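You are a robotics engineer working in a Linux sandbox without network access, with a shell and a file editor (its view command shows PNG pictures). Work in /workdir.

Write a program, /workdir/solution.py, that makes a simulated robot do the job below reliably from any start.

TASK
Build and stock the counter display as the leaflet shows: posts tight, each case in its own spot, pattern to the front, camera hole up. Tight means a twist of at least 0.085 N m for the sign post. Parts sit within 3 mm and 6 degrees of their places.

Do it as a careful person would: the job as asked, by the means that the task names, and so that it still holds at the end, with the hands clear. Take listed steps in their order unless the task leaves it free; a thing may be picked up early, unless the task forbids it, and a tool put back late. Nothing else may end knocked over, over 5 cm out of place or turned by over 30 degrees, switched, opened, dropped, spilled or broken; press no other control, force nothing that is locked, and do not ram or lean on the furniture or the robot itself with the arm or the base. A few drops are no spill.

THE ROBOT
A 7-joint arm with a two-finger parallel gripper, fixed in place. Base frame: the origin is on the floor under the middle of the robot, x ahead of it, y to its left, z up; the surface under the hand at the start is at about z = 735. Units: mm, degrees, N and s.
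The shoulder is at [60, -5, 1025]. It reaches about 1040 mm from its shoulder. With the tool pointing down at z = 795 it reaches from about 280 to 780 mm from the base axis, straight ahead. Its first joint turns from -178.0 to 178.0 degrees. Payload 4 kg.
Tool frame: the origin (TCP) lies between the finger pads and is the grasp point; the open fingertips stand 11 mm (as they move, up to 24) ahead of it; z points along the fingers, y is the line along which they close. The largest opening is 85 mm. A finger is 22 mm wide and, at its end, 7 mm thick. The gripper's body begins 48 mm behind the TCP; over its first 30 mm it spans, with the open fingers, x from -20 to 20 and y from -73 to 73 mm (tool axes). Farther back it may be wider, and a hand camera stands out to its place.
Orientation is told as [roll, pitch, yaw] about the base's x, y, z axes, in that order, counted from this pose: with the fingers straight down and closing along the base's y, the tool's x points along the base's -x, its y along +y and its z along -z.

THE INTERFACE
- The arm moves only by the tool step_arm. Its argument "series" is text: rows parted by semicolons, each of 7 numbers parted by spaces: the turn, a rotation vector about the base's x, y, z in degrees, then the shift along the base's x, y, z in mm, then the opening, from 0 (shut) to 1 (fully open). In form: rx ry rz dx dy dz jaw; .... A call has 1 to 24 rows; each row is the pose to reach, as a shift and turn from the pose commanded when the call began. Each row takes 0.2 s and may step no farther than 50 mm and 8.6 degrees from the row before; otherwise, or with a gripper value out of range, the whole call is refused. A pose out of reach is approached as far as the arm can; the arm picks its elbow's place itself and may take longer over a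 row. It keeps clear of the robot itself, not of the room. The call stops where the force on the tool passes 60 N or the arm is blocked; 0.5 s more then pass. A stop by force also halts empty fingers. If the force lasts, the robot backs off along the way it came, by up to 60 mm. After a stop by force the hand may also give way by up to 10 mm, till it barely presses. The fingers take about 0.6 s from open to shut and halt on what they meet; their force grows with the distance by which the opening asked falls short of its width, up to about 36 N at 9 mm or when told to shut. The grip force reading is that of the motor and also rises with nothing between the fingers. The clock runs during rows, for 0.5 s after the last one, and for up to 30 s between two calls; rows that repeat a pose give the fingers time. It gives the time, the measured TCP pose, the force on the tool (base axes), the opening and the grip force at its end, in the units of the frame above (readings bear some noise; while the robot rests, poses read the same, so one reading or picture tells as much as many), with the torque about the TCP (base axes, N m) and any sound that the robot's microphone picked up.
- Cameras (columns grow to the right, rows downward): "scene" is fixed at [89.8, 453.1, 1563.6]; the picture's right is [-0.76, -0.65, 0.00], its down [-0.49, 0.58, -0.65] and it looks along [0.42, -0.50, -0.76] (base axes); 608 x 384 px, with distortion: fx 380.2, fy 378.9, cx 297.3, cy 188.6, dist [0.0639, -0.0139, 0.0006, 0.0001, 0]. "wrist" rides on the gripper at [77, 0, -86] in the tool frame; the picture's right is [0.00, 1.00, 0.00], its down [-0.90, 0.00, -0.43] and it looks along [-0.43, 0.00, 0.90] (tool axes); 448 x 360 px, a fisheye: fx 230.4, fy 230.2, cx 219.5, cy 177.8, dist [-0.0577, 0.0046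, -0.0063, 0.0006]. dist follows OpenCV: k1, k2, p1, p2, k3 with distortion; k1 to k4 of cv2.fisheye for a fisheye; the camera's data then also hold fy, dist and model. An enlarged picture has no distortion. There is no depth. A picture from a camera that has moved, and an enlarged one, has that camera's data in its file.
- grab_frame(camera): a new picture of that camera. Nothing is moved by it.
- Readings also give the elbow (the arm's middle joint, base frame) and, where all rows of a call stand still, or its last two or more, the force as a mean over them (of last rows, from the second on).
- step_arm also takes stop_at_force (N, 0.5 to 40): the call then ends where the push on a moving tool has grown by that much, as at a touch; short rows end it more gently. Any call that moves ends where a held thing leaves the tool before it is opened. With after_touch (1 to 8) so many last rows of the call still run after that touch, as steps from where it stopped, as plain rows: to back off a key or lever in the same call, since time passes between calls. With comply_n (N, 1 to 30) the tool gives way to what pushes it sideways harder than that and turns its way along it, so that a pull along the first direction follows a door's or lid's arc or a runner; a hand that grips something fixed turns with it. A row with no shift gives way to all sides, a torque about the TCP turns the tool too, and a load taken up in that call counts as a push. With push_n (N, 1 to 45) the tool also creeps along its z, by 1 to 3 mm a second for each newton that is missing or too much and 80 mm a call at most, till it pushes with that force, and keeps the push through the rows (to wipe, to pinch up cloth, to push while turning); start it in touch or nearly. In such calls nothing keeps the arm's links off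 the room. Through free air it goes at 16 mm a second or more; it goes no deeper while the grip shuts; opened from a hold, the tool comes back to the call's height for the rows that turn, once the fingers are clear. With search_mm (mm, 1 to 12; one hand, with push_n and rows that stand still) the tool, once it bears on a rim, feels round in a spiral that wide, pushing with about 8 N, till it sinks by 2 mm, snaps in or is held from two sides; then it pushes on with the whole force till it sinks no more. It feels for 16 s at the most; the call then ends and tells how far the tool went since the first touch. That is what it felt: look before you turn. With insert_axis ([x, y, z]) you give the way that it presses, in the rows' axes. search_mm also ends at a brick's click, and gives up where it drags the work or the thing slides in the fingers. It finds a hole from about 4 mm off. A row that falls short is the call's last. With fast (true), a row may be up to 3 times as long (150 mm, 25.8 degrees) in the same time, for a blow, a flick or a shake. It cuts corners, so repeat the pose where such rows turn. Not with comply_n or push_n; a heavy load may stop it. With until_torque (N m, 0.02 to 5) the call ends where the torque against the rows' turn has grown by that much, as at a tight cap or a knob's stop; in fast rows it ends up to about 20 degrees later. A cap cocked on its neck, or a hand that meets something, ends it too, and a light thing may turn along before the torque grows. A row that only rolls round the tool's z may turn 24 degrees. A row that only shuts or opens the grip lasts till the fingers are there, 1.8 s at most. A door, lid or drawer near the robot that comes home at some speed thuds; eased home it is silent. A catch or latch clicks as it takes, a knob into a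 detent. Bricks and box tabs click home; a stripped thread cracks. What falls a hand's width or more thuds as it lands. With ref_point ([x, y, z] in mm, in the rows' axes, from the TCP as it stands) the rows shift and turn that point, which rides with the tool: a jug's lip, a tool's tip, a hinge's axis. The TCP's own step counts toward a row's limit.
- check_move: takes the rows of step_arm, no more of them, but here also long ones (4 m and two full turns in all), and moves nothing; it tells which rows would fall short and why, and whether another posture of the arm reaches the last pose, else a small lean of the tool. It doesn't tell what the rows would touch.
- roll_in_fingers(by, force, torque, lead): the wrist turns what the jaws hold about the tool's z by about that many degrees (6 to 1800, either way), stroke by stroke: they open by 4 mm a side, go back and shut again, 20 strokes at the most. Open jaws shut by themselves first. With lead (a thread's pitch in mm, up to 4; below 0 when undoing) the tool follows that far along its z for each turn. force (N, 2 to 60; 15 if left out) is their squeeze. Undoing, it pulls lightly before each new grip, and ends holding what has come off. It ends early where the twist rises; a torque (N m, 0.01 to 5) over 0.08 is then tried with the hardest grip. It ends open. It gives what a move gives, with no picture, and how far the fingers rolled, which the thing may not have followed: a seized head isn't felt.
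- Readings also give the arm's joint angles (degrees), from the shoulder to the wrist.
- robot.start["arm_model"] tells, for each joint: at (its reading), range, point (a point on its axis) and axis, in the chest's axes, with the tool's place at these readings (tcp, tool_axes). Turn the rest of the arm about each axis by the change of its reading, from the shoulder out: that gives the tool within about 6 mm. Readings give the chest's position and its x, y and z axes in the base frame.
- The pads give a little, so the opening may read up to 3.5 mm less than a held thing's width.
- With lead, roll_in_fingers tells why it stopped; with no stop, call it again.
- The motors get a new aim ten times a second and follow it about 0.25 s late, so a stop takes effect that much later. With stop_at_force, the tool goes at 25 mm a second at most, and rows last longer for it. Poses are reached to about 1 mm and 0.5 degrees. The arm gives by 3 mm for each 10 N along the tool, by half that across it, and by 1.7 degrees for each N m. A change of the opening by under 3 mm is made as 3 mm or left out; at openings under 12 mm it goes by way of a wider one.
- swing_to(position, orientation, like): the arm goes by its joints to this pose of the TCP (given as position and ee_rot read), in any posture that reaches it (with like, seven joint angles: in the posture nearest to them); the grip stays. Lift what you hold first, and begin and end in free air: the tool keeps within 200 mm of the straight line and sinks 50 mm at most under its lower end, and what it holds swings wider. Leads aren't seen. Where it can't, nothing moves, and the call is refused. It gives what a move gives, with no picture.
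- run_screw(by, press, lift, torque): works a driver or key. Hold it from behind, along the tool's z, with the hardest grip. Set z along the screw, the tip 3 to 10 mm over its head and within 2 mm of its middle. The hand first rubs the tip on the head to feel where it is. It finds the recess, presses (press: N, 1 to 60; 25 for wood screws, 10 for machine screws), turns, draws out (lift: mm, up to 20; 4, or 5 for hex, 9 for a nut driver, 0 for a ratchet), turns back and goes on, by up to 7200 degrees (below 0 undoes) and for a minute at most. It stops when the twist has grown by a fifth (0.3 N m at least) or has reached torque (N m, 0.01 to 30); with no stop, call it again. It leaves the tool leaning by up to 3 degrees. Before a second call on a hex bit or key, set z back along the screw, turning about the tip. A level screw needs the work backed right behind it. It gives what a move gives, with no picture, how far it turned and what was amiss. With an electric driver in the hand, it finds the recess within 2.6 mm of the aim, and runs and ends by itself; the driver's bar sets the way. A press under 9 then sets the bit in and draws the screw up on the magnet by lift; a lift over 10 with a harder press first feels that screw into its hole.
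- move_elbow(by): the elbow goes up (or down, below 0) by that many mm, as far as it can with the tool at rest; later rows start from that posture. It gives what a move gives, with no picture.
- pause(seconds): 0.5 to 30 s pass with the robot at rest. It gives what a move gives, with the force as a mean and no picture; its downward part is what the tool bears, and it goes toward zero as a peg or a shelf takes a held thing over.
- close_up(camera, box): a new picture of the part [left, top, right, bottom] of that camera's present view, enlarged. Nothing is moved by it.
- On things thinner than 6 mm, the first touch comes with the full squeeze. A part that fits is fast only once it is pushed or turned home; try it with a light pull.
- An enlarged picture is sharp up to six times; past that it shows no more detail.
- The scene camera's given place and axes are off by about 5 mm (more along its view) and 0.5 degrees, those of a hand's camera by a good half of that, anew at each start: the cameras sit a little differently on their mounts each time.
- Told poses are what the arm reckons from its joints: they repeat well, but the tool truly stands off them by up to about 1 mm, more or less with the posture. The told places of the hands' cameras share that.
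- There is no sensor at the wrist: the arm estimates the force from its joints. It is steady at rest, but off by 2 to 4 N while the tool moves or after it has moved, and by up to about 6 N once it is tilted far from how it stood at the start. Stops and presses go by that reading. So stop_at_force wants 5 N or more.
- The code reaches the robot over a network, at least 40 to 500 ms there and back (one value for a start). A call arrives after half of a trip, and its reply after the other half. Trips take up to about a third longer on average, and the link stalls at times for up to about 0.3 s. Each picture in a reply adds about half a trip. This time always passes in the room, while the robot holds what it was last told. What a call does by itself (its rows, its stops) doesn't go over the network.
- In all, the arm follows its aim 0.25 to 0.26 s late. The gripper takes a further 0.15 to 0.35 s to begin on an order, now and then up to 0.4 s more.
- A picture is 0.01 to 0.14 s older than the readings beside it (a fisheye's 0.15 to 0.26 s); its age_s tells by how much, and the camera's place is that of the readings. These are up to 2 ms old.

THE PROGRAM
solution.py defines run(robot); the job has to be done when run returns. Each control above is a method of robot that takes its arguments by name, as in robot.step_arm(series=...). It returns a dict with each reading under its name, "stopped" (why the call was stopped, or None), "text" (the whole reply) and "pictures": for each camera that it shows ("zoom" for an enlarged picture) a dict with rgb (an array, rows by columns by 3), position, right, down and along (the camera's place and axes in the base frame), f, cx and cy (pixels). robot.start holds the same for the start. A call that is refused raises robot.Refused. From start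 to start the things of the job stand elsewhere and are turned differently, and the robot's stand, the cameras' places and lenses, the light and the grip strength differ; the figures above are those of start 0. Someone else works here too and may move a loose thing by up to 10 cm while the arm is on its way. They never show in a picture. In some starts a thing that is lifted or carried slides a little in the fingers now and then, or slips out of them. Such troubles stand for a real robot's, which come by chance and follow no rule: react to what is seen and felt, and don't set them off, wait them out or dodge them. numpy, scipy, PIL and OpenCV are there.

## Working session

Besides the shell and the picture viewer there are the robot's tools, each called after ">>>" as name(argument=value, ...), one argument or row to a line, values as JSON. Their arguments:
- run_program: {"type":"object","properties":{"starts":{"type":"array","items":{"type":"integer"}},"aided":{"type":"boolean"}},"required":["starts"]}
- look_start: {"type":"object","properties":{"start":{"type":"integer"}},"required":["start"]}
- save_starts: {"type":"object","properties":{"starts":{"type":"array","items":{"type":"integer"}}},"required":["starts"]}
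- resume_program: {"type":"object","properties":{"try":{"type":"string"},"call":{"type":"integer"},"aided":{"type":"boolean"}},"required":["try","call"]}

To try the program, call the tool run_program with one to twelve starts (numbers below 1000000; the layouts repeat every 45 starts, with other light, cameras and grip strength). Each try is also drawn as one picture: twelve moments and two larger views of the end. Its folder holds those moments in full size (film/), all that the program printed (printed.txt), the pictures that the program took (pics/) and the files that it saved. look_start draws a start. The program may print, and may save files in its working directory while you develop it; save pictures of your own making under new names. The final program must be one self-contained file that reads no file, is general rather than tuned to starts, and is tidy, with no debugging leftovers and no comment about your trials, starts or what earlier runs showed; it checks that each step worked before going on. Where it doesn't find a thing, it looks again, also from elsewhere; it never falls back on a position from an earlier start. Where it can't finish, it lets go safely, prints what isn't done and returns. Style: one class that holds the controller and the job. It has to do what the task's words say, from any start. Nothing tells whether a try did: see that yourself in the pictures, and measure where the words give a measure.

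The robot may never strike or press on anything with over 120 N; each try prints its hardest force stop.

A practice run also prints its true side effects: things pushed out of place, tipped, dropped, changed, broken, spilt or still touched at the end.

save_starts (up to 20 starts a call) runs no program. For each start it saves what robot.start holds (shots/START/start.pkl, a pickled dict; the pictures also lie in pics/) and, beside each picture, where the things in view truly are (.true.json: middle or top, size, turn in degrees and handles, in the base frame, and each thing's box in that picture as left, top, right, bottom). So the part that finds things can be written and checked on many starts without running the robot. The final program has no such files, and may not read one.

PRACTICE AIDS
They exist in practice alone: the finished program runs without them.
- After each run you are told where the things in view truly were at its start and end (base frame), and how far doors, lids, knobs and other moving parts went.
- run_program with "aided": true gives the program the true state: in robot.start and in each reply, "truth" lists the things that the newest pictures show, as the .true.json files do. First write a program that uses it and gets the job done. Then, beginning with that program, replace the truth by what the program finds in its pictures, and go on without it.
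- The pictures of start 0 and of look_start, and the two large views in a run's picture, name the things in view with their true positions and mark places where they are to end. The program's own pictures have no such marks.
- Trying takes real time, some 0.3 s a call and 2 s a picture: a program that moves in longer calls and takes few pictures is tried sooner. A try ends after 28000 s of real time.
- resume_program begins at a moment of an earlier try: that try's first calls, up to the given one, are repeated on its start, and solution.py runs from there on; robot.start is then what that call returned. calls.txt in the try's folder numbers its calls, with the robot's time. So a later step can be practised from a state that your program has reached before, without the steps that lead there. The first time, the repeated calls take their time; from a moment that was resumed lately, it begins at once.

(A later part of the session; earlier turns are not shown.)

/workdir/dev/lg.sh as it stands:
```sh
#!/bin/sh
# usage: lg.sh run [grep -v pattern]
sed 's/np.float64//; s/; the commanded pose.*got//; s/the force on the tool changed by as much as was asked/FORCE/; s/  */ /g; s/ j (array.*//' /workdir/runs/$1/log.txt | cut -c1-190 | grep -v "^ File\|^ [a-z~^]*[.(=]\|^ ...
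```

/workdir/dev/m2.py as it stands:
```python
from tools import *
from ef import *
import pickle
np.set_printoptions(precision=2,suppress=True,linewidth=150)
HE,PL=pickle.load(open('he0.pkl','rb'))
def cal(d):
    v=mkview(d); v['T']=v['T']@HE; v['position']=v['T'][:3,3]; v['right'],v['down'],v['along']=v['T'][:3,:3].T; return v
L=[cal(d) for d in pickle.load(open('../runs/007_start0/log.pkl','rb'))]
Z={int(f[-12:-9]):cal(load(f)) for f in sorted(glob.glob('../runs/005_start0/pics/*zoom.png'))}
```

```bash
cd /workdir/dev; cat src/c_vision.py
```

```text
# ---------------------------------------------------------------- pictures

def project(view, points):
    local = apply(inv(view.camera), points)
    off = np.hypot(local[..., 0], local[..., 1]) + 1e-9
    if view.dist is None:
        scale = 1 / np.maximum(local[..., 2], 1e-3)
    else:
        slant = np.arctan2(off, local[..., 2])
        bent = np.minimum(slant, 1.2) ** 2
        scale = slant * np.polyval(np.r_[view.dist[::-1], 1], bent) / off
    return view.centre + view.focal * local[..., :2] * scale[..., None]


def inside(view, pixels, margin=3):
    return ((pixels > margin) & (pixels < np.array(view.image.shape[1::-1]) - 1 - margin)).all(-1)


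def sample(image, pixels):
    return cv2.remap(image, np.clip(pixels, -9, 999).astype(np.float32), None, cv2.INTER_CUBIC,
                     borderMode=cv2.BORDER_REPLICATE)


def tinted(colours, name):
    red, green, blue = np.moveaxis(np.log(np.maximum(colours, 0) + 8), -1, 0)
    r0, r1, b0, b1 = TINTS[name]
    return (r0 < red - green) & (red - green < r1) & (b0 < blue - green) & (blue - green < b1) & (green > 3.4)


def favour(view, colour):
    """How much an edge counts at each pixel: most beside the colour that is looked for."""
    if colour not in view.maps:
        wanted = cv2.morphologyEx(tinted(view.image, colour).astype(np.float32), cv2.MORPH_OPEN, np.ones((2, 2)))
        view.maps[colour] = 0.25 + 0.75 * cv2.dilate(wanted, np.ones((7, 7)))
    return view.maps[colour]


def plan_view(view, level, middle, reach, cell):
    """The picture as it would lie on a level plane, and where it covers that plane."""
    ticks = np.arange(-round(reach / cell), round(reach / cell) + 1) * cell
    x, y = np.meshgrid(middle[0] + ticks, middle[1] + ticks)
    pixels = project(view, np.dstack([x, y, np.full_like(x, level)]))
    return sample(view.image, pixels), inside(view, pixels, 1)


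def spot(view, face, colour, foot, middle, reach, count):
    """Likely poses of an upright part, from the colour and the four sides of its top face."""
    cell = float(np.clip(face[1] / 8, 1.3, 3.0))
    image, covered = plan_view(view, foot + face[2], middle, reach + face[0], cell)
    image = cv2.GaussianBlur(image, (0, 0), 0.7)
    slopes = [cv2.Sobel(np.log(np.maximum(image, 0) + 25), -1, *d) / 8 for d in ((1, 0), (0, 1))]
    layers = np.dstack([dot(slopes[0], slopes[0]), dot(slopes[1], slopes[1]), dot(*slopes), tinted(image, colour)])
    layers = (layers * covered[..., None]).astype(np.float32)
    size, mid = len(layers), len(layers) // 2
    long, short = round(face[0] / cell), round(face[1] / cell)
    peaks = []
    for yaw in np.arange(0, 180, np.clip(130 / long, 2.5, 6)):
        back = cv2.getRotationMatrix2D((mid, mid), float(yaw), 1.0)
        xx, yy, xy, tint = cv2.split(cv2.warpAffine(layers, back, (size, size)))
        c, s = back[0, :2]
        along = np.sqrt(np.abs(c * c * xx + s * s * yy + 2 * c * s * xy))
        across = np.sqrt(np.abs(xx + yy - along ** 2))
        sides = []
        for own, other, axis, offset, span in ((along, across, 1, long, (1, 2 * short - 1)),
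                                               (across, along, 0, short, (2 * long - 1, 1))):
            edge = np.maximum(own - 1.5 * other, 0)
            edge = cv2.blur(cv2.dilate(edge / (edge + 0.03), np.ones((3, 3))), span)
            sides += [np.roll(edge, offset * side, axis) for side in SIDES]
        score = (np.prod(np.array(sides) + 0.1, 0) ** 0.25 - 0.1) * cv2.blur(tint, (2 * long - 1, 2 * short - 1))
        for row, column in np.argwhere((score == cv2.dilate(score, np.ones((7, 7)))) & (score > 0.22)):
            place = back[:, :2].T @ (column - mid, row - mid) * cell
            peaks.append((score[row, column], *(place + middle[:2]), yaw))
    found = []
    for _, x, y, yaw in sorted(peaks, reverse=True):
        if len(found) < count and all(norm(other[:2, 3] - (x, y)) > face[1] + 3 for other in found):
            found.append(pose((x, y, foot), yaw * UP))
    return found


def edge_profiles(view, points, tangents, reach, colour):
    """Edge strength in the picture across each model edge, and the way in which a point's pixel moves."""
    pixels = project(view, points)
    along = unit(project(view, points + 0.05 * tangents) - pixels)
    across = along[:, ::-1] * (1, -1)
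    slope = np.stack([dot(project(view, points + 0.05 * axis) - pixels, across) / 0.05 for axis in np.eye(3)], 1)
    ticks = np.arange(-2 * reach - 3, 2 * reach + 4) / 2
    line = pixels[:, None] + ticks[:, None] * across[:, None]
    colours = np.mean([sample(view.image, line + k * along[:, None]) for k in (-2, -0.7, 0.7, 2)], 0)
    strength = norm(colours[:, 4:] - colours[:, :-4], axis=2) / 2
    left, mid, right = strength[:, :-2], strength[:, 1:-1], strength[:, 2:]
    peak = (mid >= left) & (mid > right) & (mid > 1.8) & inside(view, line[:, 3:-3], 1)
    offsets = ticks[3:-3] + 0.25 * (left - right) / np.minimum(left - 2 * mid + right, -1e-6)
    return peak * mid * sample(favour(view, colour), line[:, 3:-3]) ** 2, offsets, slope


def nearest_edges(view, points, tangents, gate, colour):
    """For each model point: how far off (mm) the picture's edge lies, which way, and how surely."""
    scale = view.focal[0] / norm(points - view.camera[:3, 3], axis=1)
    gates = np.maximum(gate * scale, 1.3)
    peaks, offsets, slope = edge_profiles(view, points, tangents, int(gates.max() * 1.5) + 1, colour)
    votes = np.sqrt(peaks) * np.exp(-(offsets / gates[:, None]) ** 2) * (np.abs(offsets) < 1.5 * gates[:, None])
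    best = np.arange(len(points)), votes.argmax(1)
    gain = norm(slope, axis=1)
    trust = (votes[best] > 0) * peaks[best] / (peaks[best] + 3) / (0.12 ** 2 + (0.3 / gain) ** 2)
    return offsets[best] / gain, slope / gain[:, None], trust, gates / gain


def leverage(frame, points, directions):
    """How far the points move along their directions for each shift and turn of a frame."""
    local = directions @ frame[:3, :3]
    return np.c_[local, np.radians(np.cross(apply(inv(frame), points), local))]


def rarity(rows, weights):
    """What each point counts for by how few others tell what it tells."""
    rare = weights * dot(rows @ inv(rows.T @ (rows * weights[:, None]) + 0.01 * np.eye(rows.shape[1])), rows)
    return rare / rare.sum()


def importance(rows, weights):
    """What each point counts for: half by its length of edge, half by its rarity."""
    return (weights / weights.sum() + rarity(rows, weights)) / 2


def robust_step(rows, offsets, trust, gates, lines, so_far, spread):
    """The least-squares step that brings the edges together, heedless of stray matches.

    Light on a bevel shifts a whole edge, so the points of one line are allowed a common error.
    """
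    step, prior = np.zeros(len(spread)), 1 / np.array(spread, float) ** 2
    table, owner = np.c_[rows, offsets], np.eye(lines.max() + 1)[lines]
    for power in (1, 1, 2, 2):
        weights = trust / (1 + (2.5 * (rows @ step - offsets) / gates) ** 2) ** power
        weighted = table * weights[:, None]
        common = owner.T @ weighted
        sums = table.T @ weighted - common.T @ (common / (weights @ owner + BEVEL ** -2)[:, None])
        step = np.linalg.solve(sums[:-1, :-1] + np.diag(prior), sums[:-1, -1] - prior * so_far)
    return step


def edge_maps(view, radius, colour):
    """For each of eight directions, the strongest edge of that direction within a radius of each pixel."""
    if 0 not in view.maps:
        dx, dy = (cv2.Sobel(view.image, -1, *d) / 8 for d in ((1, 0), (0, 1)))
        xx, yy, xy = dot(dx, dx), dot(dy, dy), dot(dx, dy)
        turns = np.arange(8, dtype=np.float32)[:, None, None] * np.float32(np.pi / 4)
        across = np.sqrt(np.abs((xx + yy - (xx - yy) * np.cos(turns)) / 2 - xy * np.sin(turns)))
        strength = np.maximum(across - np.roll(across, 4, 0) - 0.5, 0)
        view.maps[0] = strength / (strength + 5)
    if (radius, colour) not in view.maps:
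        square = np.ones((2 * (radius // 2) + 1,) * 2)
        view.maps[radius, colour] = np.array([cv2.GaussianBlur(cv2.dilate(layer, square), (0, 0), radius / 2)
                                              for layer in view.maps[0] * favour(view, colour)])
    return view.maps[radius, colour]


def edge_score(view, points, tangents, frame, spread, colour):
    """A function that tells how well each of many moves, in units of the spread, puts the points on edges."""
    points, tangents = points[::len(points) // 350 + 1], tangents[::len(points) // 350 + 1]
    pixels = project(view, points)
    along = unit(project(view, points + 0.05 * tangents) - pixels)
    layers = np.rint(np.arctan2(along[:, 1], along[:, 0]) * 8 / np.pi).astype(int) % 8
    motion = np.array([project(view, apply(frame @ pose(step[:3], step[3:]) @ inv(frame), points)) - pixels
                       for step in np.diag(spread) / 10]) * 10
    scale = np.sqrt((motion ** 2).sum(axis=(0, 2)).mean())
    counts = importance(dot(motion, along[:, ::-1] * (1, -1)).T, np.full(len(points), 0.01 / len(points)))

    def score(tries, width):
        maps = edge_maps(view, 2 ** int(np.clip(np.log2(0.4 * width * scale), 0, 4)), colour)
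        at = np.clip(np.rint(pixels + np.tensordot(tries, motion, 1)), 0, np.array(maps.shape[:0:-1]) - 1).astype(int)
        return maps[layers, at[..., 1], at[..., 0]] @ counts

    return score


def wide_step(scores):
    """The move that scores best, out of many tried in ever narrower clouds."""
    chance, best = np.random.default_rng(0), np.zeros((1, 6))
    for width in (1.3, 0.6, 0.3, 0.15, 0.07):
        tries = np.vstack([best, best[chance.integers(len(best), size=1500)] + width * chance.normal(size=(1500, 6))])
        merit = np.mean([score(tries, width) for score in scores], 0) - 0.003 * dot(tries, tries)
        best = tries[np.argsort(-merit)[:int(200 * width)]]
    return best[0]
```

```bash
cd /workdir; dev/lg.sh 040_start61 | sed -n 1,75p | cut -c1-170; sed -n 44,85p runs/040_start61/moves.txt | cut -c1-210
```

```text
 [4] fit#1 plinth 0.77 d=[ 0.97 0.16 1.1 -0.09 0.14 -0.13] -> [439.8 314.7 760.1 -0.21 -0.03 134.87]
 [4] fit#2 plinth 0.96 d=[-0.82 -0.17 1.17 0.22 -0.02 -0.13] -> [439.9 314.59 760.17 0.21 -0.1 -45.13]
 [4] fit#3 plinth 0.56 d=[-5.43 1.19 1.06 -0.25 -0.41 -1.1 ] -> [687.63 62.98 760.06 0.37 -0.49 136.4 ]
 [4] fit#4 plinth 0.58 d=[ 4.03 -3.11 2.54 0.08 0.29 -1.91] -> [685.31 62.52 761.54 0.19 0.25 -44.41]
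 [4] fit#5 plinth 0.60 d=[ 4.96 -2.31 0.11 -0.02 -0.05 -2.49] -> [-201.44 715.59 759.11 0.05 -0.05 135.01]
 [4] fit#6 plinth 0.55 d=[-4.26 2.41 1.81 0.05 0.27 -2.39] -> [-200.86 715.19 760.81 0.15 0.24 -44.89]
 [7] fit#7 plinth 0.97 d=[-0.41 -0.69 0.61 -0.35 -0.03 -0.12] -> [439.12 314.39 760.78 -0.13 0. -45.25]
 [10] fit#8 plinth 0.93 d=[-1. -0.76 1.14 -0.22 0.1 -0.16] -> [438.65 314.76 761.31 0.03 0.08 -45.29]
 [14] fit#9 plinth 0.96 d=[ 0.02 0.18 1.19 -0.14 -0.21 -0.1 ] -> [440.04 314.7 761.36 -0.01 -0.25 -45.24]
 [16] fit#10 plinth 0.96 d=[ 0.74 -0.85 0.26 -0.34 -0.12 -0.06] -> [439.82 313.47 760.42 -0.16 -0.08 -45.19]
 [18] fit#11 plinth 0.95 d=[-1.39 -0.18 0.24 -0.12 0.04 -0.07] -> [438.79 315.45 760.41 0.11 -0.02 -45.2 ]
 [21] fit#12 tray+ 0.61 d=[ 1.63 4.29 -0.46 0.36 0.55 0.81] -> [655.07 113.83 755.52 -0.46 0.7 134.75]
 [21] fit#13 tray+ 0.49 d=[ 0.2 0.68 7.04 0.62 -0.28 -1.43] -> [ 659.62 115. 763.02 -0.04 -0.88 -137.48]
 [21] fit#14 tray+ 0.90 d=[-1.37 -4.45 -0.54 0.09 -0.12 0.83] -> [655.13 113.53 755.44 0.03 -0.15 -45.23]
 [21] fit#15 tray+ 0.53 d=[-2.45 -0.59 3.42 0.24 0.1 -1.11] -> [657.93 113.51 759.4 0.19 0.19 42.82]
 [21] fit#16 tray+ 0.42 d=[-1.55 0.2 1.79 0.39 0.13 1.8 ] -> [ 268.13 -193.24 757.77 0.32 0.27 45.14]
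 [21] fit#17 tray+ 0.35 d=[-0.5 2.79 2.68 -0.06 -0.32 1.88] -> [ 267.71 -194.6 758.66 0.34 -0.23 135.21]
 [21] fit#18 tray+ 0.43 d=[ 3.6 -3.96 4.39 -0.05 -0.43 -0.67] -> [ 264.06 -191.91 760.37 -0.53 -0.15 -137.34]
 [21] fit#19 tray+ 0.49 d=[-2.39 -4.2 2.49 0.53 -0.21 0.35] -> [ 264.7 -193.47 758.47 0.42 -0.41 -46.31]
 [22] fit#20 shelf 0.68 d=[-2.23 1.29 -0.35 -0. -0.04 2.3 ] -> [392.89 273. 740.65 0.04 -0.02 134.8 ]
 [22] fit#21 shelf 0.53 d=[ 5.98 0.19 0.63 -0.01 -0.02 -0.2 ] -> [529.35 135.57 741.63 0.02 -0.02 134.8 ]
 [22] fit#22 shelf 0.39 d=[ 1.62 6.21 -0.33 -0.02 0.07 3.12] -> [577.95 183.49 740.67 -0.09 0. 150.62]
 [22] fit#23 shelf 0.50 d=[-0.79 1.49 -0.26 -0. 0.05 0.26] -> [617.33 160.58 740.74 -0.06 0.01 147.76]
 [22] fit#24 riser 0.89 d=[-0.23 0.83 0.45 0.45 0.44 -1.43] -> [588.77 -31.57 741.45 -0.52 0.73 160.57]
 [22] fit#25 riser 0.94 d=[-1.26 0.26 -0.73 0.03 0.26 0.29] -> [529.3 -12.03 740.27 -0.11 0.25 60.29]
 [22] fit#26 riser 0.52 d=[-1.36 -0.24 0.35 -1.44 -0.83 -2.83] -> [551.98 -23.83 741.35 -1. -1.38 45.17]
 [22] fit#27 riser 0.87 d=[-15.18 1. -0.23 0.6 -0.15 4.22] -> [588. -31.57 740.77 0.39 0.79 160.22]
 [22] fit#28 riser 0.58 d=[ 1.49 -0.26 -0.08 1.86 0.69 -1.14] -> [431.09 -14.36 740.92 1.46 1.43 46.85]
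 [24] fit#29 rack+ 0.37 d=[ 1.53 -1.18 -4.14 -0. -0.02 2.38] -> [318.02 577.42 757.86 -0.01 -0.02 -43.68]
 [24] fit#30 rack+ 0.40 d=[-0.82 -0.48 -2.66 -0.2 0.21 1.46] -> [280.89 544.9 759.34 -0.11 0.28 -44.6 ]
 [24] fit#31 rack+ 0.47 d=[ 1.93 0.14 -5.74 0.02 -0.36 2.4 ] -> [247.24 508.65 756.26 -0.13 -0.34 -43.66]
 [24] fit#32 rack+ 0.52 d=[ -1.53 1.6 -10.65 0.54 -0.45 2.75] -> [209.88 477.47 751.35 0.33 -0.64 -43.31]
 [24] fit#33 rack+ 0.48 d=[ 0.9 -0.43 -2.05 -0.83 0.8 1.16] -> [174.11 439.61 759.95 -0.46 1.09 -44.9 ]
 [24] fit#34 rack+ 0.51 d=[ 6.67 4.88 -4.51 1.48 -0.16 1.83] -> [145.93 404.45 757.49 1.33 -0.74 -44.23]
 [24] fit#35 rack+ 0.40 d=[-0.38 -4.15 0.63 -0.81 -0.17 -0.25] -> [275.81 559.74 762.63 -0.84 0.1 -38.43]
 [24] fit#36 rack+ 0.46 d=[-1.37 -1.99 -0.15 -0.31 0.09 2.03] -> [245.45 522.75 761.85 -0.27 0.19 -36.15]
 [24] fit#37 rack+ 0.51 d=[-1.57 -3.01 0.63 -0.52 -0.1 0.48] -> [213.76 482.77 762.63 -0.53 0.08 -37.7 ]
 [24] fit#38 rack+ 0.47 d=[-0.42 -1.35 1.65 -0.03 -0.44 2.06] -> [184.78 444.06 763.65 -0.18 -0.41 -36.12]
 [24] fit#39 rack+ 0.46 d=[ 1.86 -3.23 2.4 -0.51 -0.19 1.13] -> [154.5 401.87 764.4 -0.55 -0.01 -37.05]
 [24] fit#40 rack+ 0.47 d=[ 6.9 0.1 5.31 0.25 0.12 -0.19] -> [129.62 362.06 767.31 0.28 0.04 -38.37]
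 [24] fit#41 rack+ 0.30 d=[-1.49 8.71 0.71 -0.01 -0.17 1.89] -> [400.49 618.4 762.71 -0.09 -0.15 -55.99]
 [24] fit#42 rack+ 0.34 d=[ 0.01 -9.92 1.26 0.05 -0.07 -0.59] -> [343.16 580.64 763.26 0.01 -0.09 -58.47]
 [24] fit#43 rack+ 0.37 d=[-0.15 -1.31 0.46 0.27 0.11 -0.88] -> [308.03 558.77 762.46 0.3 -0.03 -58.76]
 [24] fit#44 rack+ 0.42 d=[13.06 -0.25 4.61 -0.14 -0.02 -2.58] -> [273.6 521.56 766.61 -0.14 0.05 -60.46]
 [24] fit#45 rack+ 0.47 d=[-1.5 -2.72 -1.56 -0.97 0.07 1.52] -> [221.42 505.99 760.44 -0.85 0.55 -56.35]
 [24] fit#46 rack+ 0.52 d=[-9.83 11.59 -0.07 0.39 -0.21 1.44] -> [186.77 494.07 761.93 0.25 -0.38 -56.44]
 [24] fit#47 rack+ 0.36 d=[-0.1 -2.53 -2.95 -0.43 -0.12 -0.55] -> [357.61 592.74 759.05 -0.45 0.1 -54.49]
 [24] fit#48 rack+ 0.39 d=[-4.54 -0.58 0.5 0.27 -0.12 3.32] -> [316.16 568.04 762.5 0.19 -0.24 -50.62]
 [24] fit#49 rack+ 0.45 d=[ 0.11 -0.63 0.54 0.16 -0.33 3.7 ] -> [278.43 534.82 762.54 -0.01 -0.38 -50.24]
 [24] fit#50 rack+ 0.42 d=[ 2.27 -0.37 -4.03 0.09 -0.11 3.29] -> [239.49 503.8 757.97 0.03 -0.15 -50.65]
 [24] fit#51 rack+ 0.52 d=[ 5.78 0.26 -2.8 0.37 -0.1 4.26] -> [201.65 471.9 759.2 0.29 -0.27 -49.68]
 [24] fit#52 rack+ 0.45 d=[-2.83 3.09 -0.1 -0.19 -0.19 -1.43] -> [158.44 451.09 761.9 -0.27 -0.09 -55.37]
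 [24] fit#53 rack+ 0.49 d=[-4.46 -2.87 -3.68 -0.17 -0.36 6.38] -> [213.13 513.28 758.32 -0.27 -0.29 -27.86]
 [24] fit#54 rack+ 0.43 d=[ 0.98 -7.2 2.32 0.17 0.07 1.88] -> [187.06 465.32 764.32 0.18 0.02 -32.36]
 [24] fit#55 rack+ 0.47 d=[-7.1 1.38 -1.13 -0.41 0.13 7.48] -> [157.07 435.62 760.87 -0.36 0.25 -26.76]
 [24] fit#56 rack+ 0.48 d=[18.17 10.46 1.01 -0.13 -0.31 -2.37] -> [154.93 387.57 763.01 -0.22 -0.27 -36.61]
 [24] fit#57 rack+ 0.44 d=[ 1.58 8.23 -3.65 -0.66 -0.09 -3.18] -> [111.83 353.73 758.35 -0.67 0.11 -37.43]
 [24] fit#58 rack+ 0.43 d=[-3.56 5.98 -3.81 0.01 -0.05 -4.94] -> [ 78.18 313.43 758.19 -0.01 -0.05 -39.18]
 [25] fit#59 shelf 1.00 d=[ 2.03 0.1 -0.62 -0.11 0.16 -0.12] -> [330.54 205. 740.38 -0.24 -0.06 134.88]
 [25] fit#60 shelf 0.46 d=[-2.78 8.17 0.37 -0.02 0.03 0. ] -> [393.29 265.01 741.37 -0.05 -0.01 135. ]
 [25] fit#61 shelf 0.48 d=[-2.67 -4.32 0.79 0. 0.06 -2.42] -> [487.43 359.31 741.79 -0.07 0.03 132.58]
 [25] fit#62 shelf 0.87 d=[-0.21 -0.97 0.04 -0.01 0.01 0.1 ] -> [454.86 326.15 741.04 -0.02 -0. 135.1 ]
 [25] fit#63 holder 0.95 d=[ 2.27 2.64 -0.4 0.25 0.66 -1.84] -> [147.87 344.38 740.6 -0.58 0.64 124.1 ]
 [25] fit#64 holder 0.99 d=[-0.53 1.56 -1.26 0.12 -0.13 0.72] -> [185.68 400.02 739.74 0.22 0.08 134.79]
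 [25] fit#65 holder 0.90 d=[16.97 0.57 5.88 0.77 8.02 -1.83] -> [193.92 393.32 746.88 -9.24 4.59 136.02]
 [25] fit#66 holder 1.00 d=[-13.97 2.49 -4.85 -0.11 -0.56 -7.41] -> [183.88 401.02 736.15 0.63 -0.37 134.78]
 [25] fit#67 holder 0.72 d=[ -5.55 -4.03 -3.25 -0.41 -1.35 -13.95] -> [162.7 421.69 737.75 1.54 -0.95 136.35]
 [25] fit#68 holder 0.99 d=[10.27 1.11 1.39 -0.18 0.55 -2.1 ] -> [230.22 425.06 742.39 -0.7 0.11 123.83]
 [25] fit#69 holder 0.55 d=[-1.03 3.88 1.77 -0.21 -1.38 4.98] -> [191.49 343.64 742.77 0.4 -1.39 53.73]
 [25] fit#70 holder 0.67 d=[-10.04 5.54 -2.01 0.01 -0.1 -10.18] -> [134.87 362.67 738.99 0.12 -0.04 123.88]
 [25] fit#71 holder 0.60 d=[ 0.81 4.22 4.41 0.43 3. -3.81] -> [238.93 398.25 745.41 -0.87 2.98 44.93]
 [27] fit#72 rack+ 0.80 d=[-4.42 4.29 2.18 1.87 -0.2 0.85] -> [250.46 655.5 764.18 1.68 -0.94 -45.2 ]
 [27] fit#73 rack+ 0.84 d=[-3.68 4.07 2.05 1.86 -0.13 1.01] -> [214.82 620.12 764.05 1.71 -0.87 -45.04]
 [27] fit#74 rack+ 0.84 d=[-2.91 4.04 1.66 1.89 -0.03 0.9 ] -> [179.32 584.86 763.66 1.78 -0.79 -45.16]
 [27] fit#75 rack+ 0.89 d=[-2.36 3.87 1.29 1.77 -0.02 0.85] -> [143.58 549.65 763.29 1.66 -0.73 -45.21]
44 step_arm 112.6 [639.9, 211.7, 1021.5] [0.1, 0.3, -164.9] [-0.3, -0.2, -2.3] 27.1 [20.4, 45.8, 1.1, 41.9, -0.7, 92.1, -4.5] -0.000 -0.000 -0.000 -0.420 0.254 0.556 0.318 8
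45 step_arm 116.6 [639.8, 211.7, 979.2] [0.1, 0.3, -164.9] [-0.3, -0.6, -2.3] 27.1 [20.4, 46.0, 0.9, 49.1, -0.6, 84.6, -4.5] 0.000 0.000 0.000 -0.066 -0.301 -42.044 0.318 16
46 step_arm 118.2 [639.9, 211.7, 978.9] [0.0, -0.3, -164.9] [-0.6, -0.2, -1.5] 13.9 [20.3, 46.5, 0.9, 48.2, -0.7, 85.6, -4.5] 0.000 0.000 0.000 0.000 0.000 0.000 0.024 2
47 step_arm 122.3 [640.2, 211.7, 1023.8] [0.0, -0.2, -164.9] [-0.4, -0.1, -2.6] 13.9 [20.3, 46.4, 1.0, 40.2, -0.7, 93.6, -4.5] -0.000 0.000 -0.000 0.000 0.000 44.000 0.024 17
48 step_arm 127.0 [428.7, 425.3, 1024.5] [0.3, 0.0, -90.3] [-0.8, 1.1, 0.2] 5.5 [42.1, 37.3, -14.8, 58.8, 9.2, 84.8, 34.9] -0.171 0.131 74.819 -210.559 213.562 1.108 0.024 19
49 step_arm 129.3 [429.2, 425.0, 1039.3] [0.3, 0.0, -90.4] [-1.0, 0.9, -1.1] 5.5 [42.2, 37.1, -14.8, 56.3, 9.1, 87.3, 35.1] -0.000 -0.000 0.000 0.000 0.000 15.000 0.024 8
50 step_arm 131.0 [429.6, 425.0, 1063.5] [-0.2, -0.5, -89.9] [-0.8, 0.9, -2.0] 5.5 [42.7, 37.7, -14.8, 50.7, 9.2, 93.0, 36.0] -0.399 0.302 0.318 0.441 0.262 24.103 0.024 4
51 close_up None None None None None None  1
52 grab_frame None None None None None None  1
53 step_arm 134.8 [429.9, 427.8, 1060.3] [0.0, 8.4, -90.2] [-0.2, 0.9, -1.7] 5.5 [36.9, 32.5, -17.5, 61.5, 4.1, 80.6, 38.2] 9.212 -0.123 -0.195 0.463 2.276 -3.077 0.024 4
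54 close_up None None None None None None  1
55 grab_frame None None None None None None  1
56 step_arm 137.9 [431.6, 428.0, 1039.4] [0.2, 10.1, -90.1] [-1.0, 0.3, 5.0] 5.5 [35.4, 32.1, -18.1, 66.5, 3.3, 74.8, 39.1] 1.335 -0.048 0.111 0.586 -0.118 -25.907 0.024 6
57 close_up None None None None None None  1
58 grab_frame None None None None None None  1
59 step_arm 140.5 [429.7, 427.2, 1039.4] [0.4, 10.2, -90.1] [-0.9, 0.3, 3.1] 5.5 [35.3, 31.6, -18.1, 67.3, 3.3, 74.2, 38.9] 0.454 -0.303 -0.020 -1.564 -0.259 1.492 0.024 3
60 step_arm 142.9 [430.5, 430.8, 1039.4] [0.8, 10.6, -90.0] [-0.6, 0.5, 12.0] 5.5 [35.6, 31.7, -18.1, 67.3, 3.4, 73.6, 38.8] 0.000 0.000 0.000 0.814 2.141 -6.530 0.024 8
61 step_arm 145.3 [429.5, 427.3, 1034.3] [0.9, 10.6, -90.1] [-0.5, -1.5, 13.0] 5.5 [35.2, 31.3, -18.2, 68.9, 3.4, 72.3, 38.9] -0.000 -0.000 -0.000 -1.765 -3.263 -6.509 0.024 8
62 step_arm 147.7 [427.9, 427.1, 1032.9] [0.9, 10.6, -90.0] [-1.0, -0.9, 12.6] 5.2 [35.3, 31.2, -18.2, 69.5, 3.4, 71.9, 38.8] 0.000 0.000 0.000 -1.204 0.241 -1.412 0.024 8
63 step_arm 150.2 [428.5, 427.7, 1032.5] [0.9, 10.6, -90.0] [-1.0, 0.2, 10.9] 5.5 [35.3, 31.3, -18.2, 69.2, 3.5, 72.0, 38.8] 0.000 0.000 0.000 0.392 0.437 -0.012 0.024 8
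64 step_arm 152.0 [428.3, 427.7, 1031.9] [0.6, 10.6, -90.1] [0.0, 0.9, -2.5] 5.5 [35.1, 31.4, -18.3, 69.2, 3.3, 72.1, 38.8] 0.000 0.000 0.000 -0.207 -0.163 -15.712 0.024 15
65 step_arm 153.6 [429.4, 428.1, 1034.7] [0.1, 10.5, -89.7] [-0.4, 1.1, -2.9] 5.5 [34.9, 31.8, -18.5, 68.0, 3.1, 73.4, 39.5] -0.045 0.092 0.052 1.736 0.041 2.992 0.024 4
66 step_arm 155.2 [430.0, 428.2, 1060.2] [0.6, 10.6, -90.1] [-0.7, 0.1, -2.5] 5.5 [35.4, 31.0, -18.4, 64.5, 3.2, 77.1, 38.7] 0.056 -0.400 -0.440 0.634 -0.358 25.692 0.024 4
67 close_up None None None None None None  1
68 grab_frame None None None None None None  1
69 step_arm 158.2 [430.3, 429.4, 1032.1] [0.7, 10.7, -90.1] [-1.6, 0.6, 4.1] 5.5 [35.1, 31.7, -18.4, 68.8, 3.5, 72.2, 38.8] -0.033 0.278 0.060 0.449 1.529 -31.666 0.024 6
70 close_up None None None None None None  1
71 grab_frame None None None None None None  1
72 step_arm 160.6 [429.9, 429.7, 1032.1] [0.1, 10.4, -90.2] [-1.2, 1.3, -0.2] 5.5 [35.2, 32.2, -18.4, 67.9, 3.3, 73.2, 38.8] -0.133 0.392 0.042 0.001 0.415 3.044 0.024 3
73 step_arm 163.1 [431.9, 430.9, 1031.6] [0.2, 10.5, -90.2] [-0.7, 0.0, 6.8] 5.5 [35.2, 32.3, -18.4, 67.6, 3.4, 73.1, 38.8] 0.000 0.000 0.000 1.280 0.846 -4.972 0.024 8
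74 step_arm 165.4 [430.2, 430.5, 1032.0] [0.5, 10.6, -90.2] [0.2, -0.6, 11.1] 5.5 [35.3, 32.0, -18.5, 68.2, 3.5, 72.6, 38.6] 0.000 0.000 0.000 -1.154 -0.794 -4.462 0.024 8
75 step_arm 167.8 [430.1, 430.1, 1031.7] [0.7, 10.8, -90.2] [0.1, -1.1, 16.0] 5.5 [35.1, 31.7, -18.5, 68.8, 3.4, 72.1, 38.7] 0.000 0.000 0.000 -0.751 -0.831 -4.854 0.024 8
76 step_arm 170.2 [428.9, 432.9, 1024.4] [0.6, 11.2, -90.0] [3.6, 7.1, 12.7] 5.5 [35.0, 32.0, -18.7, 69.8, 3.3, 70.6, 38.8] 0.000 0.000 0.000 -1.519 -1.309 -4.544 0.024 8
77 step_arm 172.6 [424.9, 430.7, 1024.9] [0.4, 11.4, -89.7] [-1.9, 10.2, 10.0] 5.5 [34.6, 31.4, -19.1, 70.8, 2.9, 70.2, 39.2] -0.000 -0.000 -0.000 0.100 -5.880 2.779 0.024 8
78 step_arm 174.9 [425.9, 425.0, 1030.6] [0.0, 10.9, -90.0] [-0.6, 2.4, -2.7] 5.5 [34.3, 31.2, -19.0, 70.0, 2.9, 71.9, 39.3] 0.000 0.000 0.000 0.000 0.000 15.000 0.024 8
79 step_arm 176.7 [432.5, 426.7, 1052.9] [0.4, 10.3, -90.6] [0.2, -1.0, -6.4] 5.5 [35.1, 31.5, -18.5, 65.1, 3.5, 76.5, 38.5] -0.334 -0.296 -0.188 4.399 4.816 24.044 0.024 4
80 close_up None None None None None None  1
81 grab_frame None None None None None None  1
82 step_arm 179.5 [432.5, 426.5, 1069.1] [0.6, 10.2, -90.5] [-1.9, -0.4, -1.8] 1.9 [35.4, 31.3, -18.5, 62.5, 3.6, 79.2, 38.3] -0.000 -0.000 0.000 0.000 0.000 15.000 0.024 8
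83 step_arm 181.5 [434.4, 343.2, 1095.9] [0.5, 10.1, -90.5] [-1.3, 0.4, -1.3] 1.9 [25.8, 23.2, -19.2, 70.3, 0.5, 80.3, 46.2] 0.000 -0.000 0.000 2.161 -83.162 27.092 0.024 5
84 step_arm 183.0 [435.3, 343.6, 1096.7] [0.4, 14.9, -90.0] [0.3, -0.3, -1.1] 1.9 [21.8, 21.4, -20.5, 73.9, -3.8, 75.9, 50.2] 4.902 0.467 0.608 0.261 0.138 0.292 0.024 3
85 close_up None None None None None None  1
```

View /workdir/runs/040_start61/film.png

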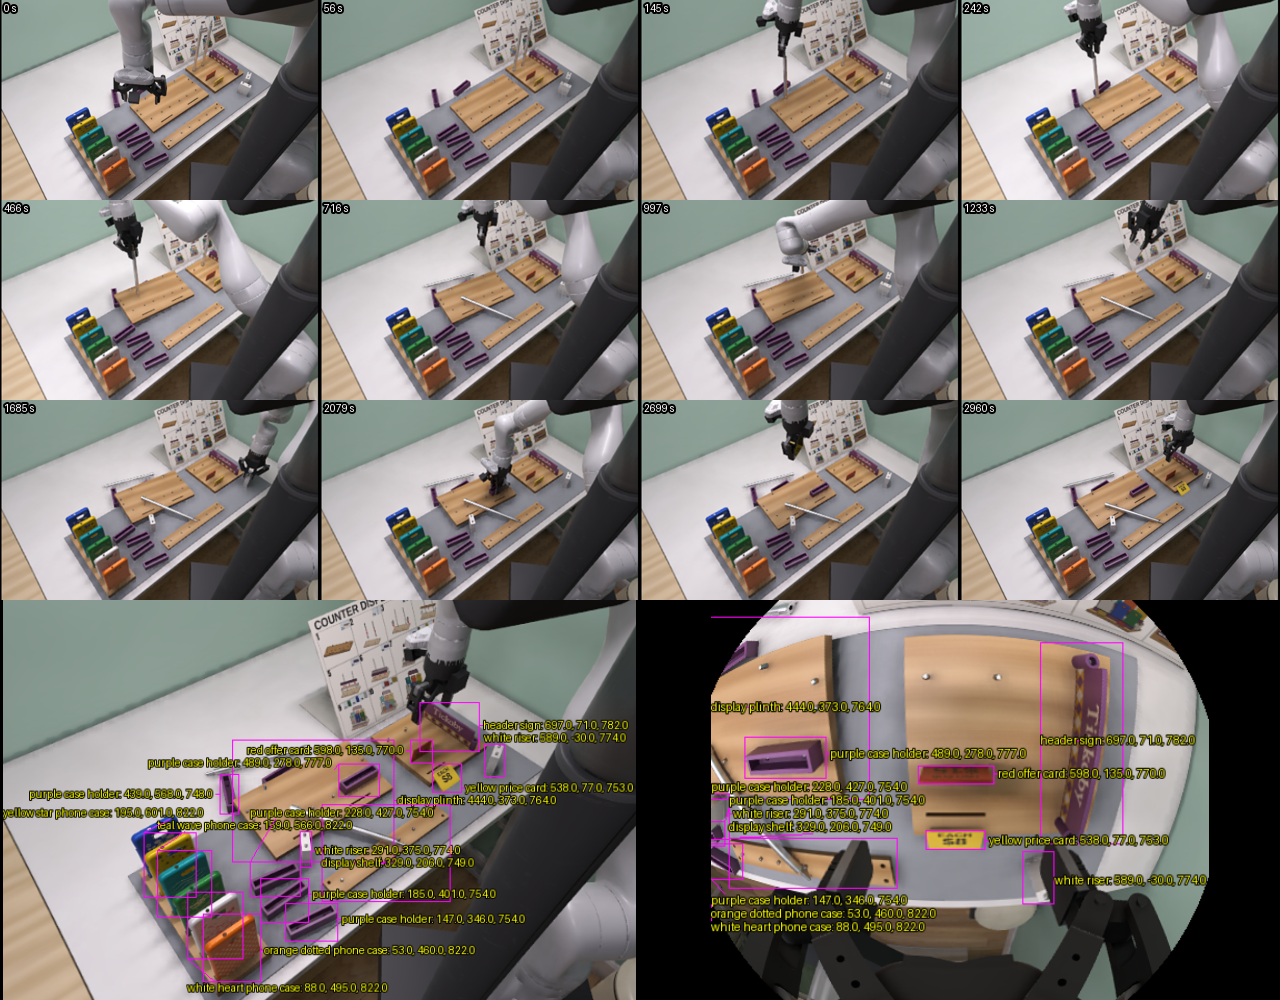

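```bash
cd /workdir; dev/lg.sh 040_start61 | sed -n '/=== step 0/,$p' | head -60 | cut -c1-170; cat tmp/m2.py; ls runs/040_start61/ov | head -30; ls runs/040_start61/film
```

```text
=== step 0 post None install
 [32] fit#98 tray 1.00 d=[ 0.18 -0.21 -0.08 0. -0. 0.03] -> [655.11 113.25 755.9 0. -0. -45.2 ]
 [33] fit#99 post 0.96 d=[ 0. -1.46 0.07 0.05 -0.1 0. ] -> [640.28 211.26 755.97 0.01 -0.12 -45.2 ]
 take post None hold [ 0. 0. 223.49 -0. -0. -120. ] cost 0.3 tool [ 639.83 211.4 979.46 -0.04 -0.11 -165.2 ]
 sank, left -0.3 F [-0.3, -0.6, -2.3]
 taken width 13.9 force [-0.4, -0.1, -2.6] [20.3, 46.4, 1.0, 40.2, -0.7, 93.6, -4.5]
post: the part slid down
=== step 0 post None install
 [51] fit#100 post 0.61 d=[-0.34 -0.01 -5.24 -0.44 0.02 0. ] -> [430.65 424.19 807.32 -0.14 -0.21 30.1 ]
 [52] fit#101 plinth 0.88 d=[ 0.24 0.32 -0.07 0. -0.01 -0. ] -> [439.78 314.86 757.91 0. -0.01 -45.08]
 NOTE slid [-1. -1.7 2.9 -0.1 -9.1 0. ]
 [54] fit#102 post 0.69 d=[-0.54 -0.04 -0.11 0.28 -0.03 0.05] -> [428.91 423.61 801.83 -0.28 0.29 29.79]
 [55] fit#103 plinth 0.88 d=[ 0.39 0.23 -0.24 0. -0.01 0. ] -> [440.22 314.74 757.74 0. -0.01 -45.08]
 lined up post end [ 0. 0. 0.4 0. 0. 75. ] grip [ 1.34 2.24 258.65 8.41 -4.9 -120. ] [36.9, 32.5, -17.5, 61.5, 4.1, 80.6, 38.2]
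 [57] fit#104 post 0.68 d=[-0.16 -0.02 -0.15 -0.01 -0. 0. ] -> [432.3 426.85 780.86 0.31 -0.26 29.87]
 [58] fit#105 plinth 0.85 d=[-0.25 -0.28 -0.25 0. -0. 0.01] -> [439.84 314.72 757.73 -0. -0.01 -45.07]
 [64] step_arm stopped: stopped in row 5: FORCE [428.3, 427.7, 1031.9] [0.0, 0.9, -2.5]
 NOTE caught 15
 sank, left 15.1 F [0.0, 0.9, -2.5]
 [67] fit#106 post 0.85 d=[-0.89 0.01 -5.94 -0.18 -0.01 -0.04] -> [431.21 423.69 807.21 -0.04 -0.28 29.88]
 [68] fit#107 plinth 0.91 d=[ 0.25 0.29 -0.43 0. -0. 0.01] -> [440.23 314.75 757.55 0. -0. -45.06]
 NOTE slid [-1. -1.7 5.7 -0.2 -0. -0. ]
 lined up post end [ 0. 0. 0.4 0. 0. 75. ] grip [ 2.35 4.02 252.99 8.99 -5.56 -120.07] [35.4, 31.0, -18.4, 64.5, 3.2, 77.1, 38.7]
 [70] fit#108 post 0.74 d=[-0.07 -0.07 -0.26 -0.02 0. 0.01] -> [431.94 425.21 779.35 0.03 -0.42 29.85]
 [71] fit#109 plinth 0.87 d=[-0.19 -0.25 -0.07 0. -0. -0.05] -> [439.92 314.71 757.91 0. -0. -45.1 ]
post: a move was stopped: the arm falls short
=== step 0 post None install
 [80] fit#110 post 0.60 d=[ 0.14 -0.01 0.87 -0.24 0.01 -0.04] -> [433.85 421.05 799.36 -0.35 -0.27 29.41]
 [81] fit#111 plinth 0.40 d=[-2.15 -1.42 0.14 -0. 0. 0.92] -> [437.4 315.23 758.12 -0. 0. -44.18]
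post: the plinth was not seen
 [82] step_arm stopped: stopped in row 6: the held thing left the tool; the commanded pose is now the measured one [432.5, 426.5, 1069.1] [-1.9, -0.4, -1.8]
=== step 0 post None track_down
 NOTE found [-107. 99. 4.] up [-0. -0. 1.]
=== step 0 post None install
 [97] fit#112 holder 0.87 d=[-1.34 -0.11 0.3 -2.54 0.81 -0.42] -> [429.35 560.92 736.5 -2.66 0.33 20.68]
 [97] fit#113 holder 0.86 d=[ 1.19 -0.09 -0.41 0.16 0.3 -0.26] -> [502.73 455.04 742. 2.44 -0.72 147.31]
 [98] fit#114 post 0.91 d=[-0. 1.97 0.92 0.06 -0.04 -0. ] -> [ 435.73 458.47 762.71 0.11 -0.03 -152.44]
 take post None hold [ -0. -0. 223.49 0. 0. 30. ] cost 0.3 tool [ 435.4 458.49 986.19 -0.01 -0.08 -122.44]
 sank, left -0.3 F [1.6, 1.2, -1.2]
 taken width 13.9 force [0.9, -0.8, -1.5] [51.8, 41.5, 2.5, 48.7, -1.3, 89.9, 7.2]
 [109] fit#115 post 0.53 d=[-0.88 0.12 -5.47 -0.19 -0.01 -0. ] -> [ 430.11 424.11 808.17 -0.09 0.1 -119.8 ]
 [110] fit#116 plinth 0.29 d=[-1.95 -0.09 -0.06 0. 0. -0.16] -> [438.47 316.03 757.92 0. 0. -45.26]
post: the plinth was not seen
 [113] fit#117 plinth+ 0.40 d=[-1.67 2.71 -0. -0. 0. -0. ] -> [440.65 317.8 757.98 -0. 0. -45.11]
 [113] fit#118 plinth+ 0.61 d=[-39.89 57.83 -0. 0. 0. -5.66] -> [452.72 383.78 757.98 0. 0. -50.76]
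 [113] fit#119 plinth+ 0.65 d=[-0.22 -0.06 -0. 0. 0. -0.07] -> [452.54 383.92 757.98 0. 0. -50.83]
 [113] fit#120 plinth+ 0.65 d=[ 0.01 0.01 -0. 0. 0. 0.01] -> [452.55 383.92 757.97 0. 0. -50.82]
 [113] fit#121 plinth 0.61 d=[ 0.4 0.11 -0.08 0. 0. 0.1 ] -> [452.89 383.68 757.89 0. 0. -50.72]
 [113] fit#122 plinth+ 0.63 d=[-39.92 57.85 -0. 0. 0. -5.65] -> [452.72 383.82 757.98 0. 0. -50.75]
 [113] fit#123 plinth+ 0.62 d=[ 0.34 0.05 -0.01 0. 0. 0.05] -> [452.97 383.59 757.97 0. 0. -50.7 ]
 [113] fit#124 plinth+ 0.63 d=[ 0.04 0.01 -0.01 0. 0. 0.01] -> [453.01 383.56 757.97 0. 0. -50.7 ]
 [113] fit#125 plinth+ 0.64 d=[-0.55 -0.12 -0. 0. 0. -0.12] -> [452.56 383.91 757.96 0. 0. -50.82]
 [113] fit#126 plinth 0.61 d=[ 0.39 0.1 -0.09 0. 0. 0.1 ] -> [452.89 383.67 757.88 0. 0. -50.72]
 [116] fit#127 plinth+ 0.37 d=[-0.94 6.42 0. 0. -0. 1.37] -> [443.8 319.91 757.98 0. -0. -43.73]
 [116] fit#128 plinth+ 0.69 d=[-39.75 60.35 0.01 0. 0. -6.3 ] -> [454.61 385.46 757.99 0. 0. -51.4 ]
 [116] fit#129 plinth+ 0.69 d=[0.12 0.01 0. 0. 0. 0.01] -> [454.69 385.37 757.99 0. 0. -51.39]
 [116] fit#130 plinth+ 0.69 d=[-0. 0.01 0. 0. 0. -0.01] -> [454.7 385.39 758. 0. 0. -51.39]
 [116] fit#131 plinth 0.66 d=[-0.1 0.02 0.13 0. 0. -0.02] -> [454.65 385.47 758.13 0. 0. -51.41]
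 [116] fit#132 plinth+ 0.67 d=[-39.68 60.38 0. 0. 0. -6.3 ] -> [454.68 385.44 757.98 0. 0. -51.41]
 [116] fit#133 plinth+ 0.68 d=[-0.03 0.01 0. -0. 0. -0.02] -> [454.67 385.47 757.98 0. 0. -51.42]
import sys; sys.path.insert(0,'/workdir/dev')
from off import *
run=sys.argv[1]; ims=[cv2.resize(cv2.imread(pic_of(run,int(c))),(430,430),interpolation=cv2.INTER_AREA) for c in sys.argv[2:]]
while len(ims)%3: ims.append(0*ims[0])
cv2.imwrite('/workdir/tmp/m.png',np.vstack([np.hstack(ims[i:i+3]) for i in range(0,len(ims),3)]))
032_98_tray0.jpg
033_99_post0.jpg
051_100_post0.jpg
052_101_plinth0.jpg
052_101_plinth1.jpg
054_102_post0.jpg
055_103_plinth0.jpg
055_103_plinth1.jpg
057_104_post0.jpg
057_104_post1.jpg
058_105_plinth0.jpg
058_105_plinth1.jpg
067_106_post0.jpg
068_107_plinth0.jpg
068_107_plinth1.jpg
070_108_post0.jpg
070_108_post1.jpg
071_109_plinth0.jpg
071_109_plinth1.jpg
080_110_post0.jpg
081_111_plinth0.jpg
081_111_plinth1.jpg
097_112_holder0.jpg
097_113_holder0.jpg
098_114_post0.jpg
098_114_post1.jpg
1002_1065_plinth0.jpg
1002_1066_plinth0.jpg
1007_1067_holder0.jpg
1008_1068_plinth0.jpg
00_0s.png
01_56s.png
02_145s.png
03_242s.png
04_466s.png
05_716s.png
06_997s.png
07_1233s.png
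08_1685s.png
09_2079s.png
10_2699s.png
11_2960s.png
```

```bash
cd /workdir; cat dev/src/b_shapes.py
```

```text
# ---------------------------------------------------------------- the parts

def oblong(x, y, z, at=(0, 0)):
    return np.array([(-x, -y, z), (x, -y, z), (x, y, z), (-x, y, z)], float) + (*at, 0)


def ring(radius, z, at=(0, 0), sides=24):
    turns = np.arange(sides) * 2 * np.pi / sides
    return np.c_[at[0] + radius * np.cos(turns), at[1] + radius * np.sin(turns), np.full(sides, z)]


def block(x, y, low, high, at=(0, 0)):
    return np.vstack([oblong(x, y, low, at), oblong(x, y, high, at)])


def rod(at, *profile):
    return np.vstack([ring(radius, z, at) for radius, z in profile])


def pin(x, y, foot):
    return rod((x, y), (3, foot), (3, foot + 5), (1.9, foot + 7))


def socket(x, y):
    """The rim of a hole for a pin in the underside of a part."""
    return ring(3.6, 0, (x, y))[::-1]


def rounded(x, low, high, radius, y, inset=0.0):
    """An upright oblong with round corners."""
    turns = np.radians(np.arange(0, 91, 15))
    arc = (radius - inset) * np.c_[np.cos(turns), np.sin(turns)]
    top = np.vstack([arc + (x - radius, 0), (arc * (-1, 1))[::-1] - (x - radius, 0)])
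    rim = np.vstack([top + (0, high - radius), (0, low + radius) - top])
    return np.c_[rim[:, 0], np.full(len(rim), y), rim[:, 1]]


def solid_edges(points):
    hull = ConvexHull(points)
    normals = hull.equations[:, :3]
    return [(*points[np.intersect1d(hull.simplices[i], hull.simplices[j])], normals[i], normals[j])
            for i, near in enumerate(hull.neighbors) for j in near
            if i < j and normals[i] @ normals[j] < 0.9999]


def notch(x, low, high):
    """The cut for the buttons in a side of a case, which is open to the back."""
    return np.array([(x, -2, low), (x, 5.7, low), (x, 5.7, high), (x, -2, high)])[::int(np.sign(x))]


def shape(solids, details=(), openings=(), notches=(), step=2.0, most=200, bulk=None, graze=0.0, **facts):
    """A model: boxes round its convex solids, and points on its edges with both face normals."""
    edges = [edge for points in (*solids, *details) for edge in solid_edges(points)]
    for loop in (*openings, *notches):
        face = unit(np.cross(loop[1] - loop[0], loop[2] - loop[1]))
        edges += [(a, b, face, face) for a, b in zip(loop, np.roll(loop, 1, 0))]
    samples, lines, owed = [], [], 0.0
    for line, (a, b, one, other) in enumerate(edges):
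        count, owed = divmod(owed + min(norm(b - a) / step, most), 1)
        samples += [(a + (b - a) * (k + 0.5) / count, unit(b - a), one, other) for k in range(int(count))]
        lines += [line] * int(count)
    samples, lines = np.array(samples), np.array(lines)
    for x, _, z in (loop.T for loop in notches):
        points = samples[:, 0]
        cut = (np.abs(points[:, :2] - (x[0], 5.7)).max(1) < 0.1) & (z.min() < points[:, 2]) & (points[:, 2] < z.max())
        samples, lines = samples[~cut], lines[~cut]
    solids = solids if bulk is None else [*solids, bulk]
    boxes = np.array([box(points.min(0), points.max(0)) for points in (*solids, *details)])
    every = np.vstack(solids)
    corners = np.array(list(product(*zip(every.min(0), every.max(0)))))
    return SimpleNamespace(edges=samples, lines=lines, boxes=boxes[:len(solids)], pins=boxes[len(solids):],
                           corners=corners, step=step, graze=graze, **facts)


def resting(model, top):
    """The pose in which a model lies on the origin with one of its axes up and its longer side along x."""
    frame = pose(turn=(np.cross(top, UP) if top[2] == 0 else AXES[0]) * angle(top, UP))
    frame = pose(turn=90 * UP * np.argmax(np.ptp(apply(frame, model.corners), axis=0)[:2])) @ frame
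    corners = apply(frame, model.corners)
    return pose(-np.r_[corners.mean(0)[:2], corners[:, 2].min()]) @ frame


def end_for_end(model, frames):
    """The poses, and those in which a model fills the same space turned by half a turn."""
    middle = pose(model.corners.mean(0))
    return [frame @ flip for frame in frames for flip in middle @ pose(turn=180 * np.eye(4, 3)) @ inv(middle)]


SIDES = (-1, 1)
COLUMNS = (-100.4, 0.0, 100.4)
HOLDER_PINS = [x + 28 * side for x in COLUMNS for side in SIDES]
FRONT_ROW, BACK_ROW, POST_ROW, CARD_ROW = -30.0, 28.0, 71.0, -68.0
RACK_ROWS = range(-125, 126, 50)
RISER_X, POST_X, CARD_X, CORNER = 150.4, 85.0, 75.0, 12.0
RISER_TOP, SHELF_TOP, HOLDER_FLOOR, SHOULDER, SLOT_DEPTH = 60.0, 10.0, 8.0, 235.0, 10.0

SHAPES = {
    'plinth': shape(
        [block(160, 85, -18, 0)],
        [pin(x, FRONT_ROW, 0) for x in HOLDER_PINS]
        + [pin(RISER_X * i, BACK_ROW + 13 * j, 0) for i, j in product(SIDES, SIDES)]
        + [rod((POST_X * i, POST_ROW), (3, 0), (3, 13), (2.3, 14)) for i in SIDES],
        [oblong(30.7, 2, 0, (CARD_X * i, CARD_ROW)) for i in SIDES], step=3.0, face=(160, 85, 0)),
    'slot': shape([block(30.7, 2, -SLOT_DEPTH, 0)], step=1.5),
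    'tray': shape([block(100, 100, -16, 0)], step=3.0, face=(100, 100, 0)),
    'rack': shape([block(54, 145, -21, 0)], [], [oblong(43.5, 6.2, 0, (0, y)) for y in RACK_ROWS],
                  step=3.0, face=(54, 145, 0)),
    'post': shape(
        [rod((0, 0), (6.9, 16), (6.9, SHOULDER)), rod((0, 0), (3, SHOULDER), (3, SHOULDER + 19), (1.2, SHOULDER + 22))],
        [], [ring(8.8, 16)], step=0.8, most=30, face=(7, 7, SHOULDER), bulk=block(9, 9, 0, 16)),
    'riser': shape([block(23, 9, 0, RISER_TOP)], [pin(13 * i, 0, RISER_TOP) for i in SIDES],
                   [socket(13 * i, 0) for i in SIDES], step=1.5, face=(23, 9, RISER_TOP)),
    'shelf': shape(
        [block(160, 22.75, 0, SHELF_TOP)], [pin(x, 0, SHELF_TOP) for x in HOLDER_PINS],
        [rim for i, j in product(SIDES, SIDES)
         for rim in (ring(3.6, SHELF_TOP, (RISER_X * i, 13 * j)), socket(RISER_X * i, 13 * j))],
        face=(160, 23, SHELF_TOP)),
    'holder': shape([block(47.3, 11.9, 0, 26)], [], [oblong(43.8, 6.65, 26), socket(-28, 0), socket(28, 0)],
                    face=(47.3, 12, 26)),
    'sign': shape(
        [block(77.5, 2.5, 0, 50)] + [rod((POST_X * i, 0), (7.5, 0), (7.5, 30)) for i in SIDES], [],
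        [ring(4, 30, (POST_X * i, 0)) for i in SIDES], face=(77.5, 2.5, 50)),
    'case': shape(
        [np.vstack([rounded(42.7, 0, 149, CORNER, y, inset)
                    for y, inset in ((5.7, 0), (-1.2, 0), (-3, 0.35), (-4.4, 1.3), (-5.35, 2.8), (-5.7, 4.5))])],
        [], [ring(3, 149, (-9.4, 0))], [notch(-42.7, 108.5, 127), notch(42.7, 98.5, 125)],
        graze=GRAZE, face=(42.7, 5.7, 149)),
    'card': shape([block(30, 1.5, 0, 46)], step=1.5, face=(30, 1.5, 46)),
}

# Bounds of log(red / green) and log(blue / green).
TINTS = {'wood': (0.1, 0.48, -0.75, -0.15), 'purple': (0.12, 1.2, 0.1, 1.2), 'white': (-0.12, 0.12, -0.15, 0.15),
         'orange': (0.5, 1.6, -3.0, -0.17), 'yellow': (-0.05, 0.4, -3.0, -0.75), 'red': (0.55, 2.5, -0.45, 0.15),
         'green': (-3.0, -0.3, -2.0, -0.22), 'teal': (-3.0, -0.3, -0.2, 0.22), 'blue': (-3.0, 0.1, 0.28, 3.0),
         None: (-9.0, 9.0, -9.0, 9.0)}
```

```bash
cd /workdir; python - <<'E'
import cv2,numpy as np
fs=['051_100_post0','054_102_post0','057_104_post0','067_106_post0','070_108_post0','080_110_post0']
ims=[cv2.resize(cv2.imread('runs/040_start61/ov/%s.jpg'%f),(480,480),interpolation=cv2.INTER_AREA) for f in fs]
cv2.imwrite('tmp/m.png',np.vstack([np.hstack(ims[:3]),np.hstack(ims[3:])]))
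E
```

```text
(no output)
```

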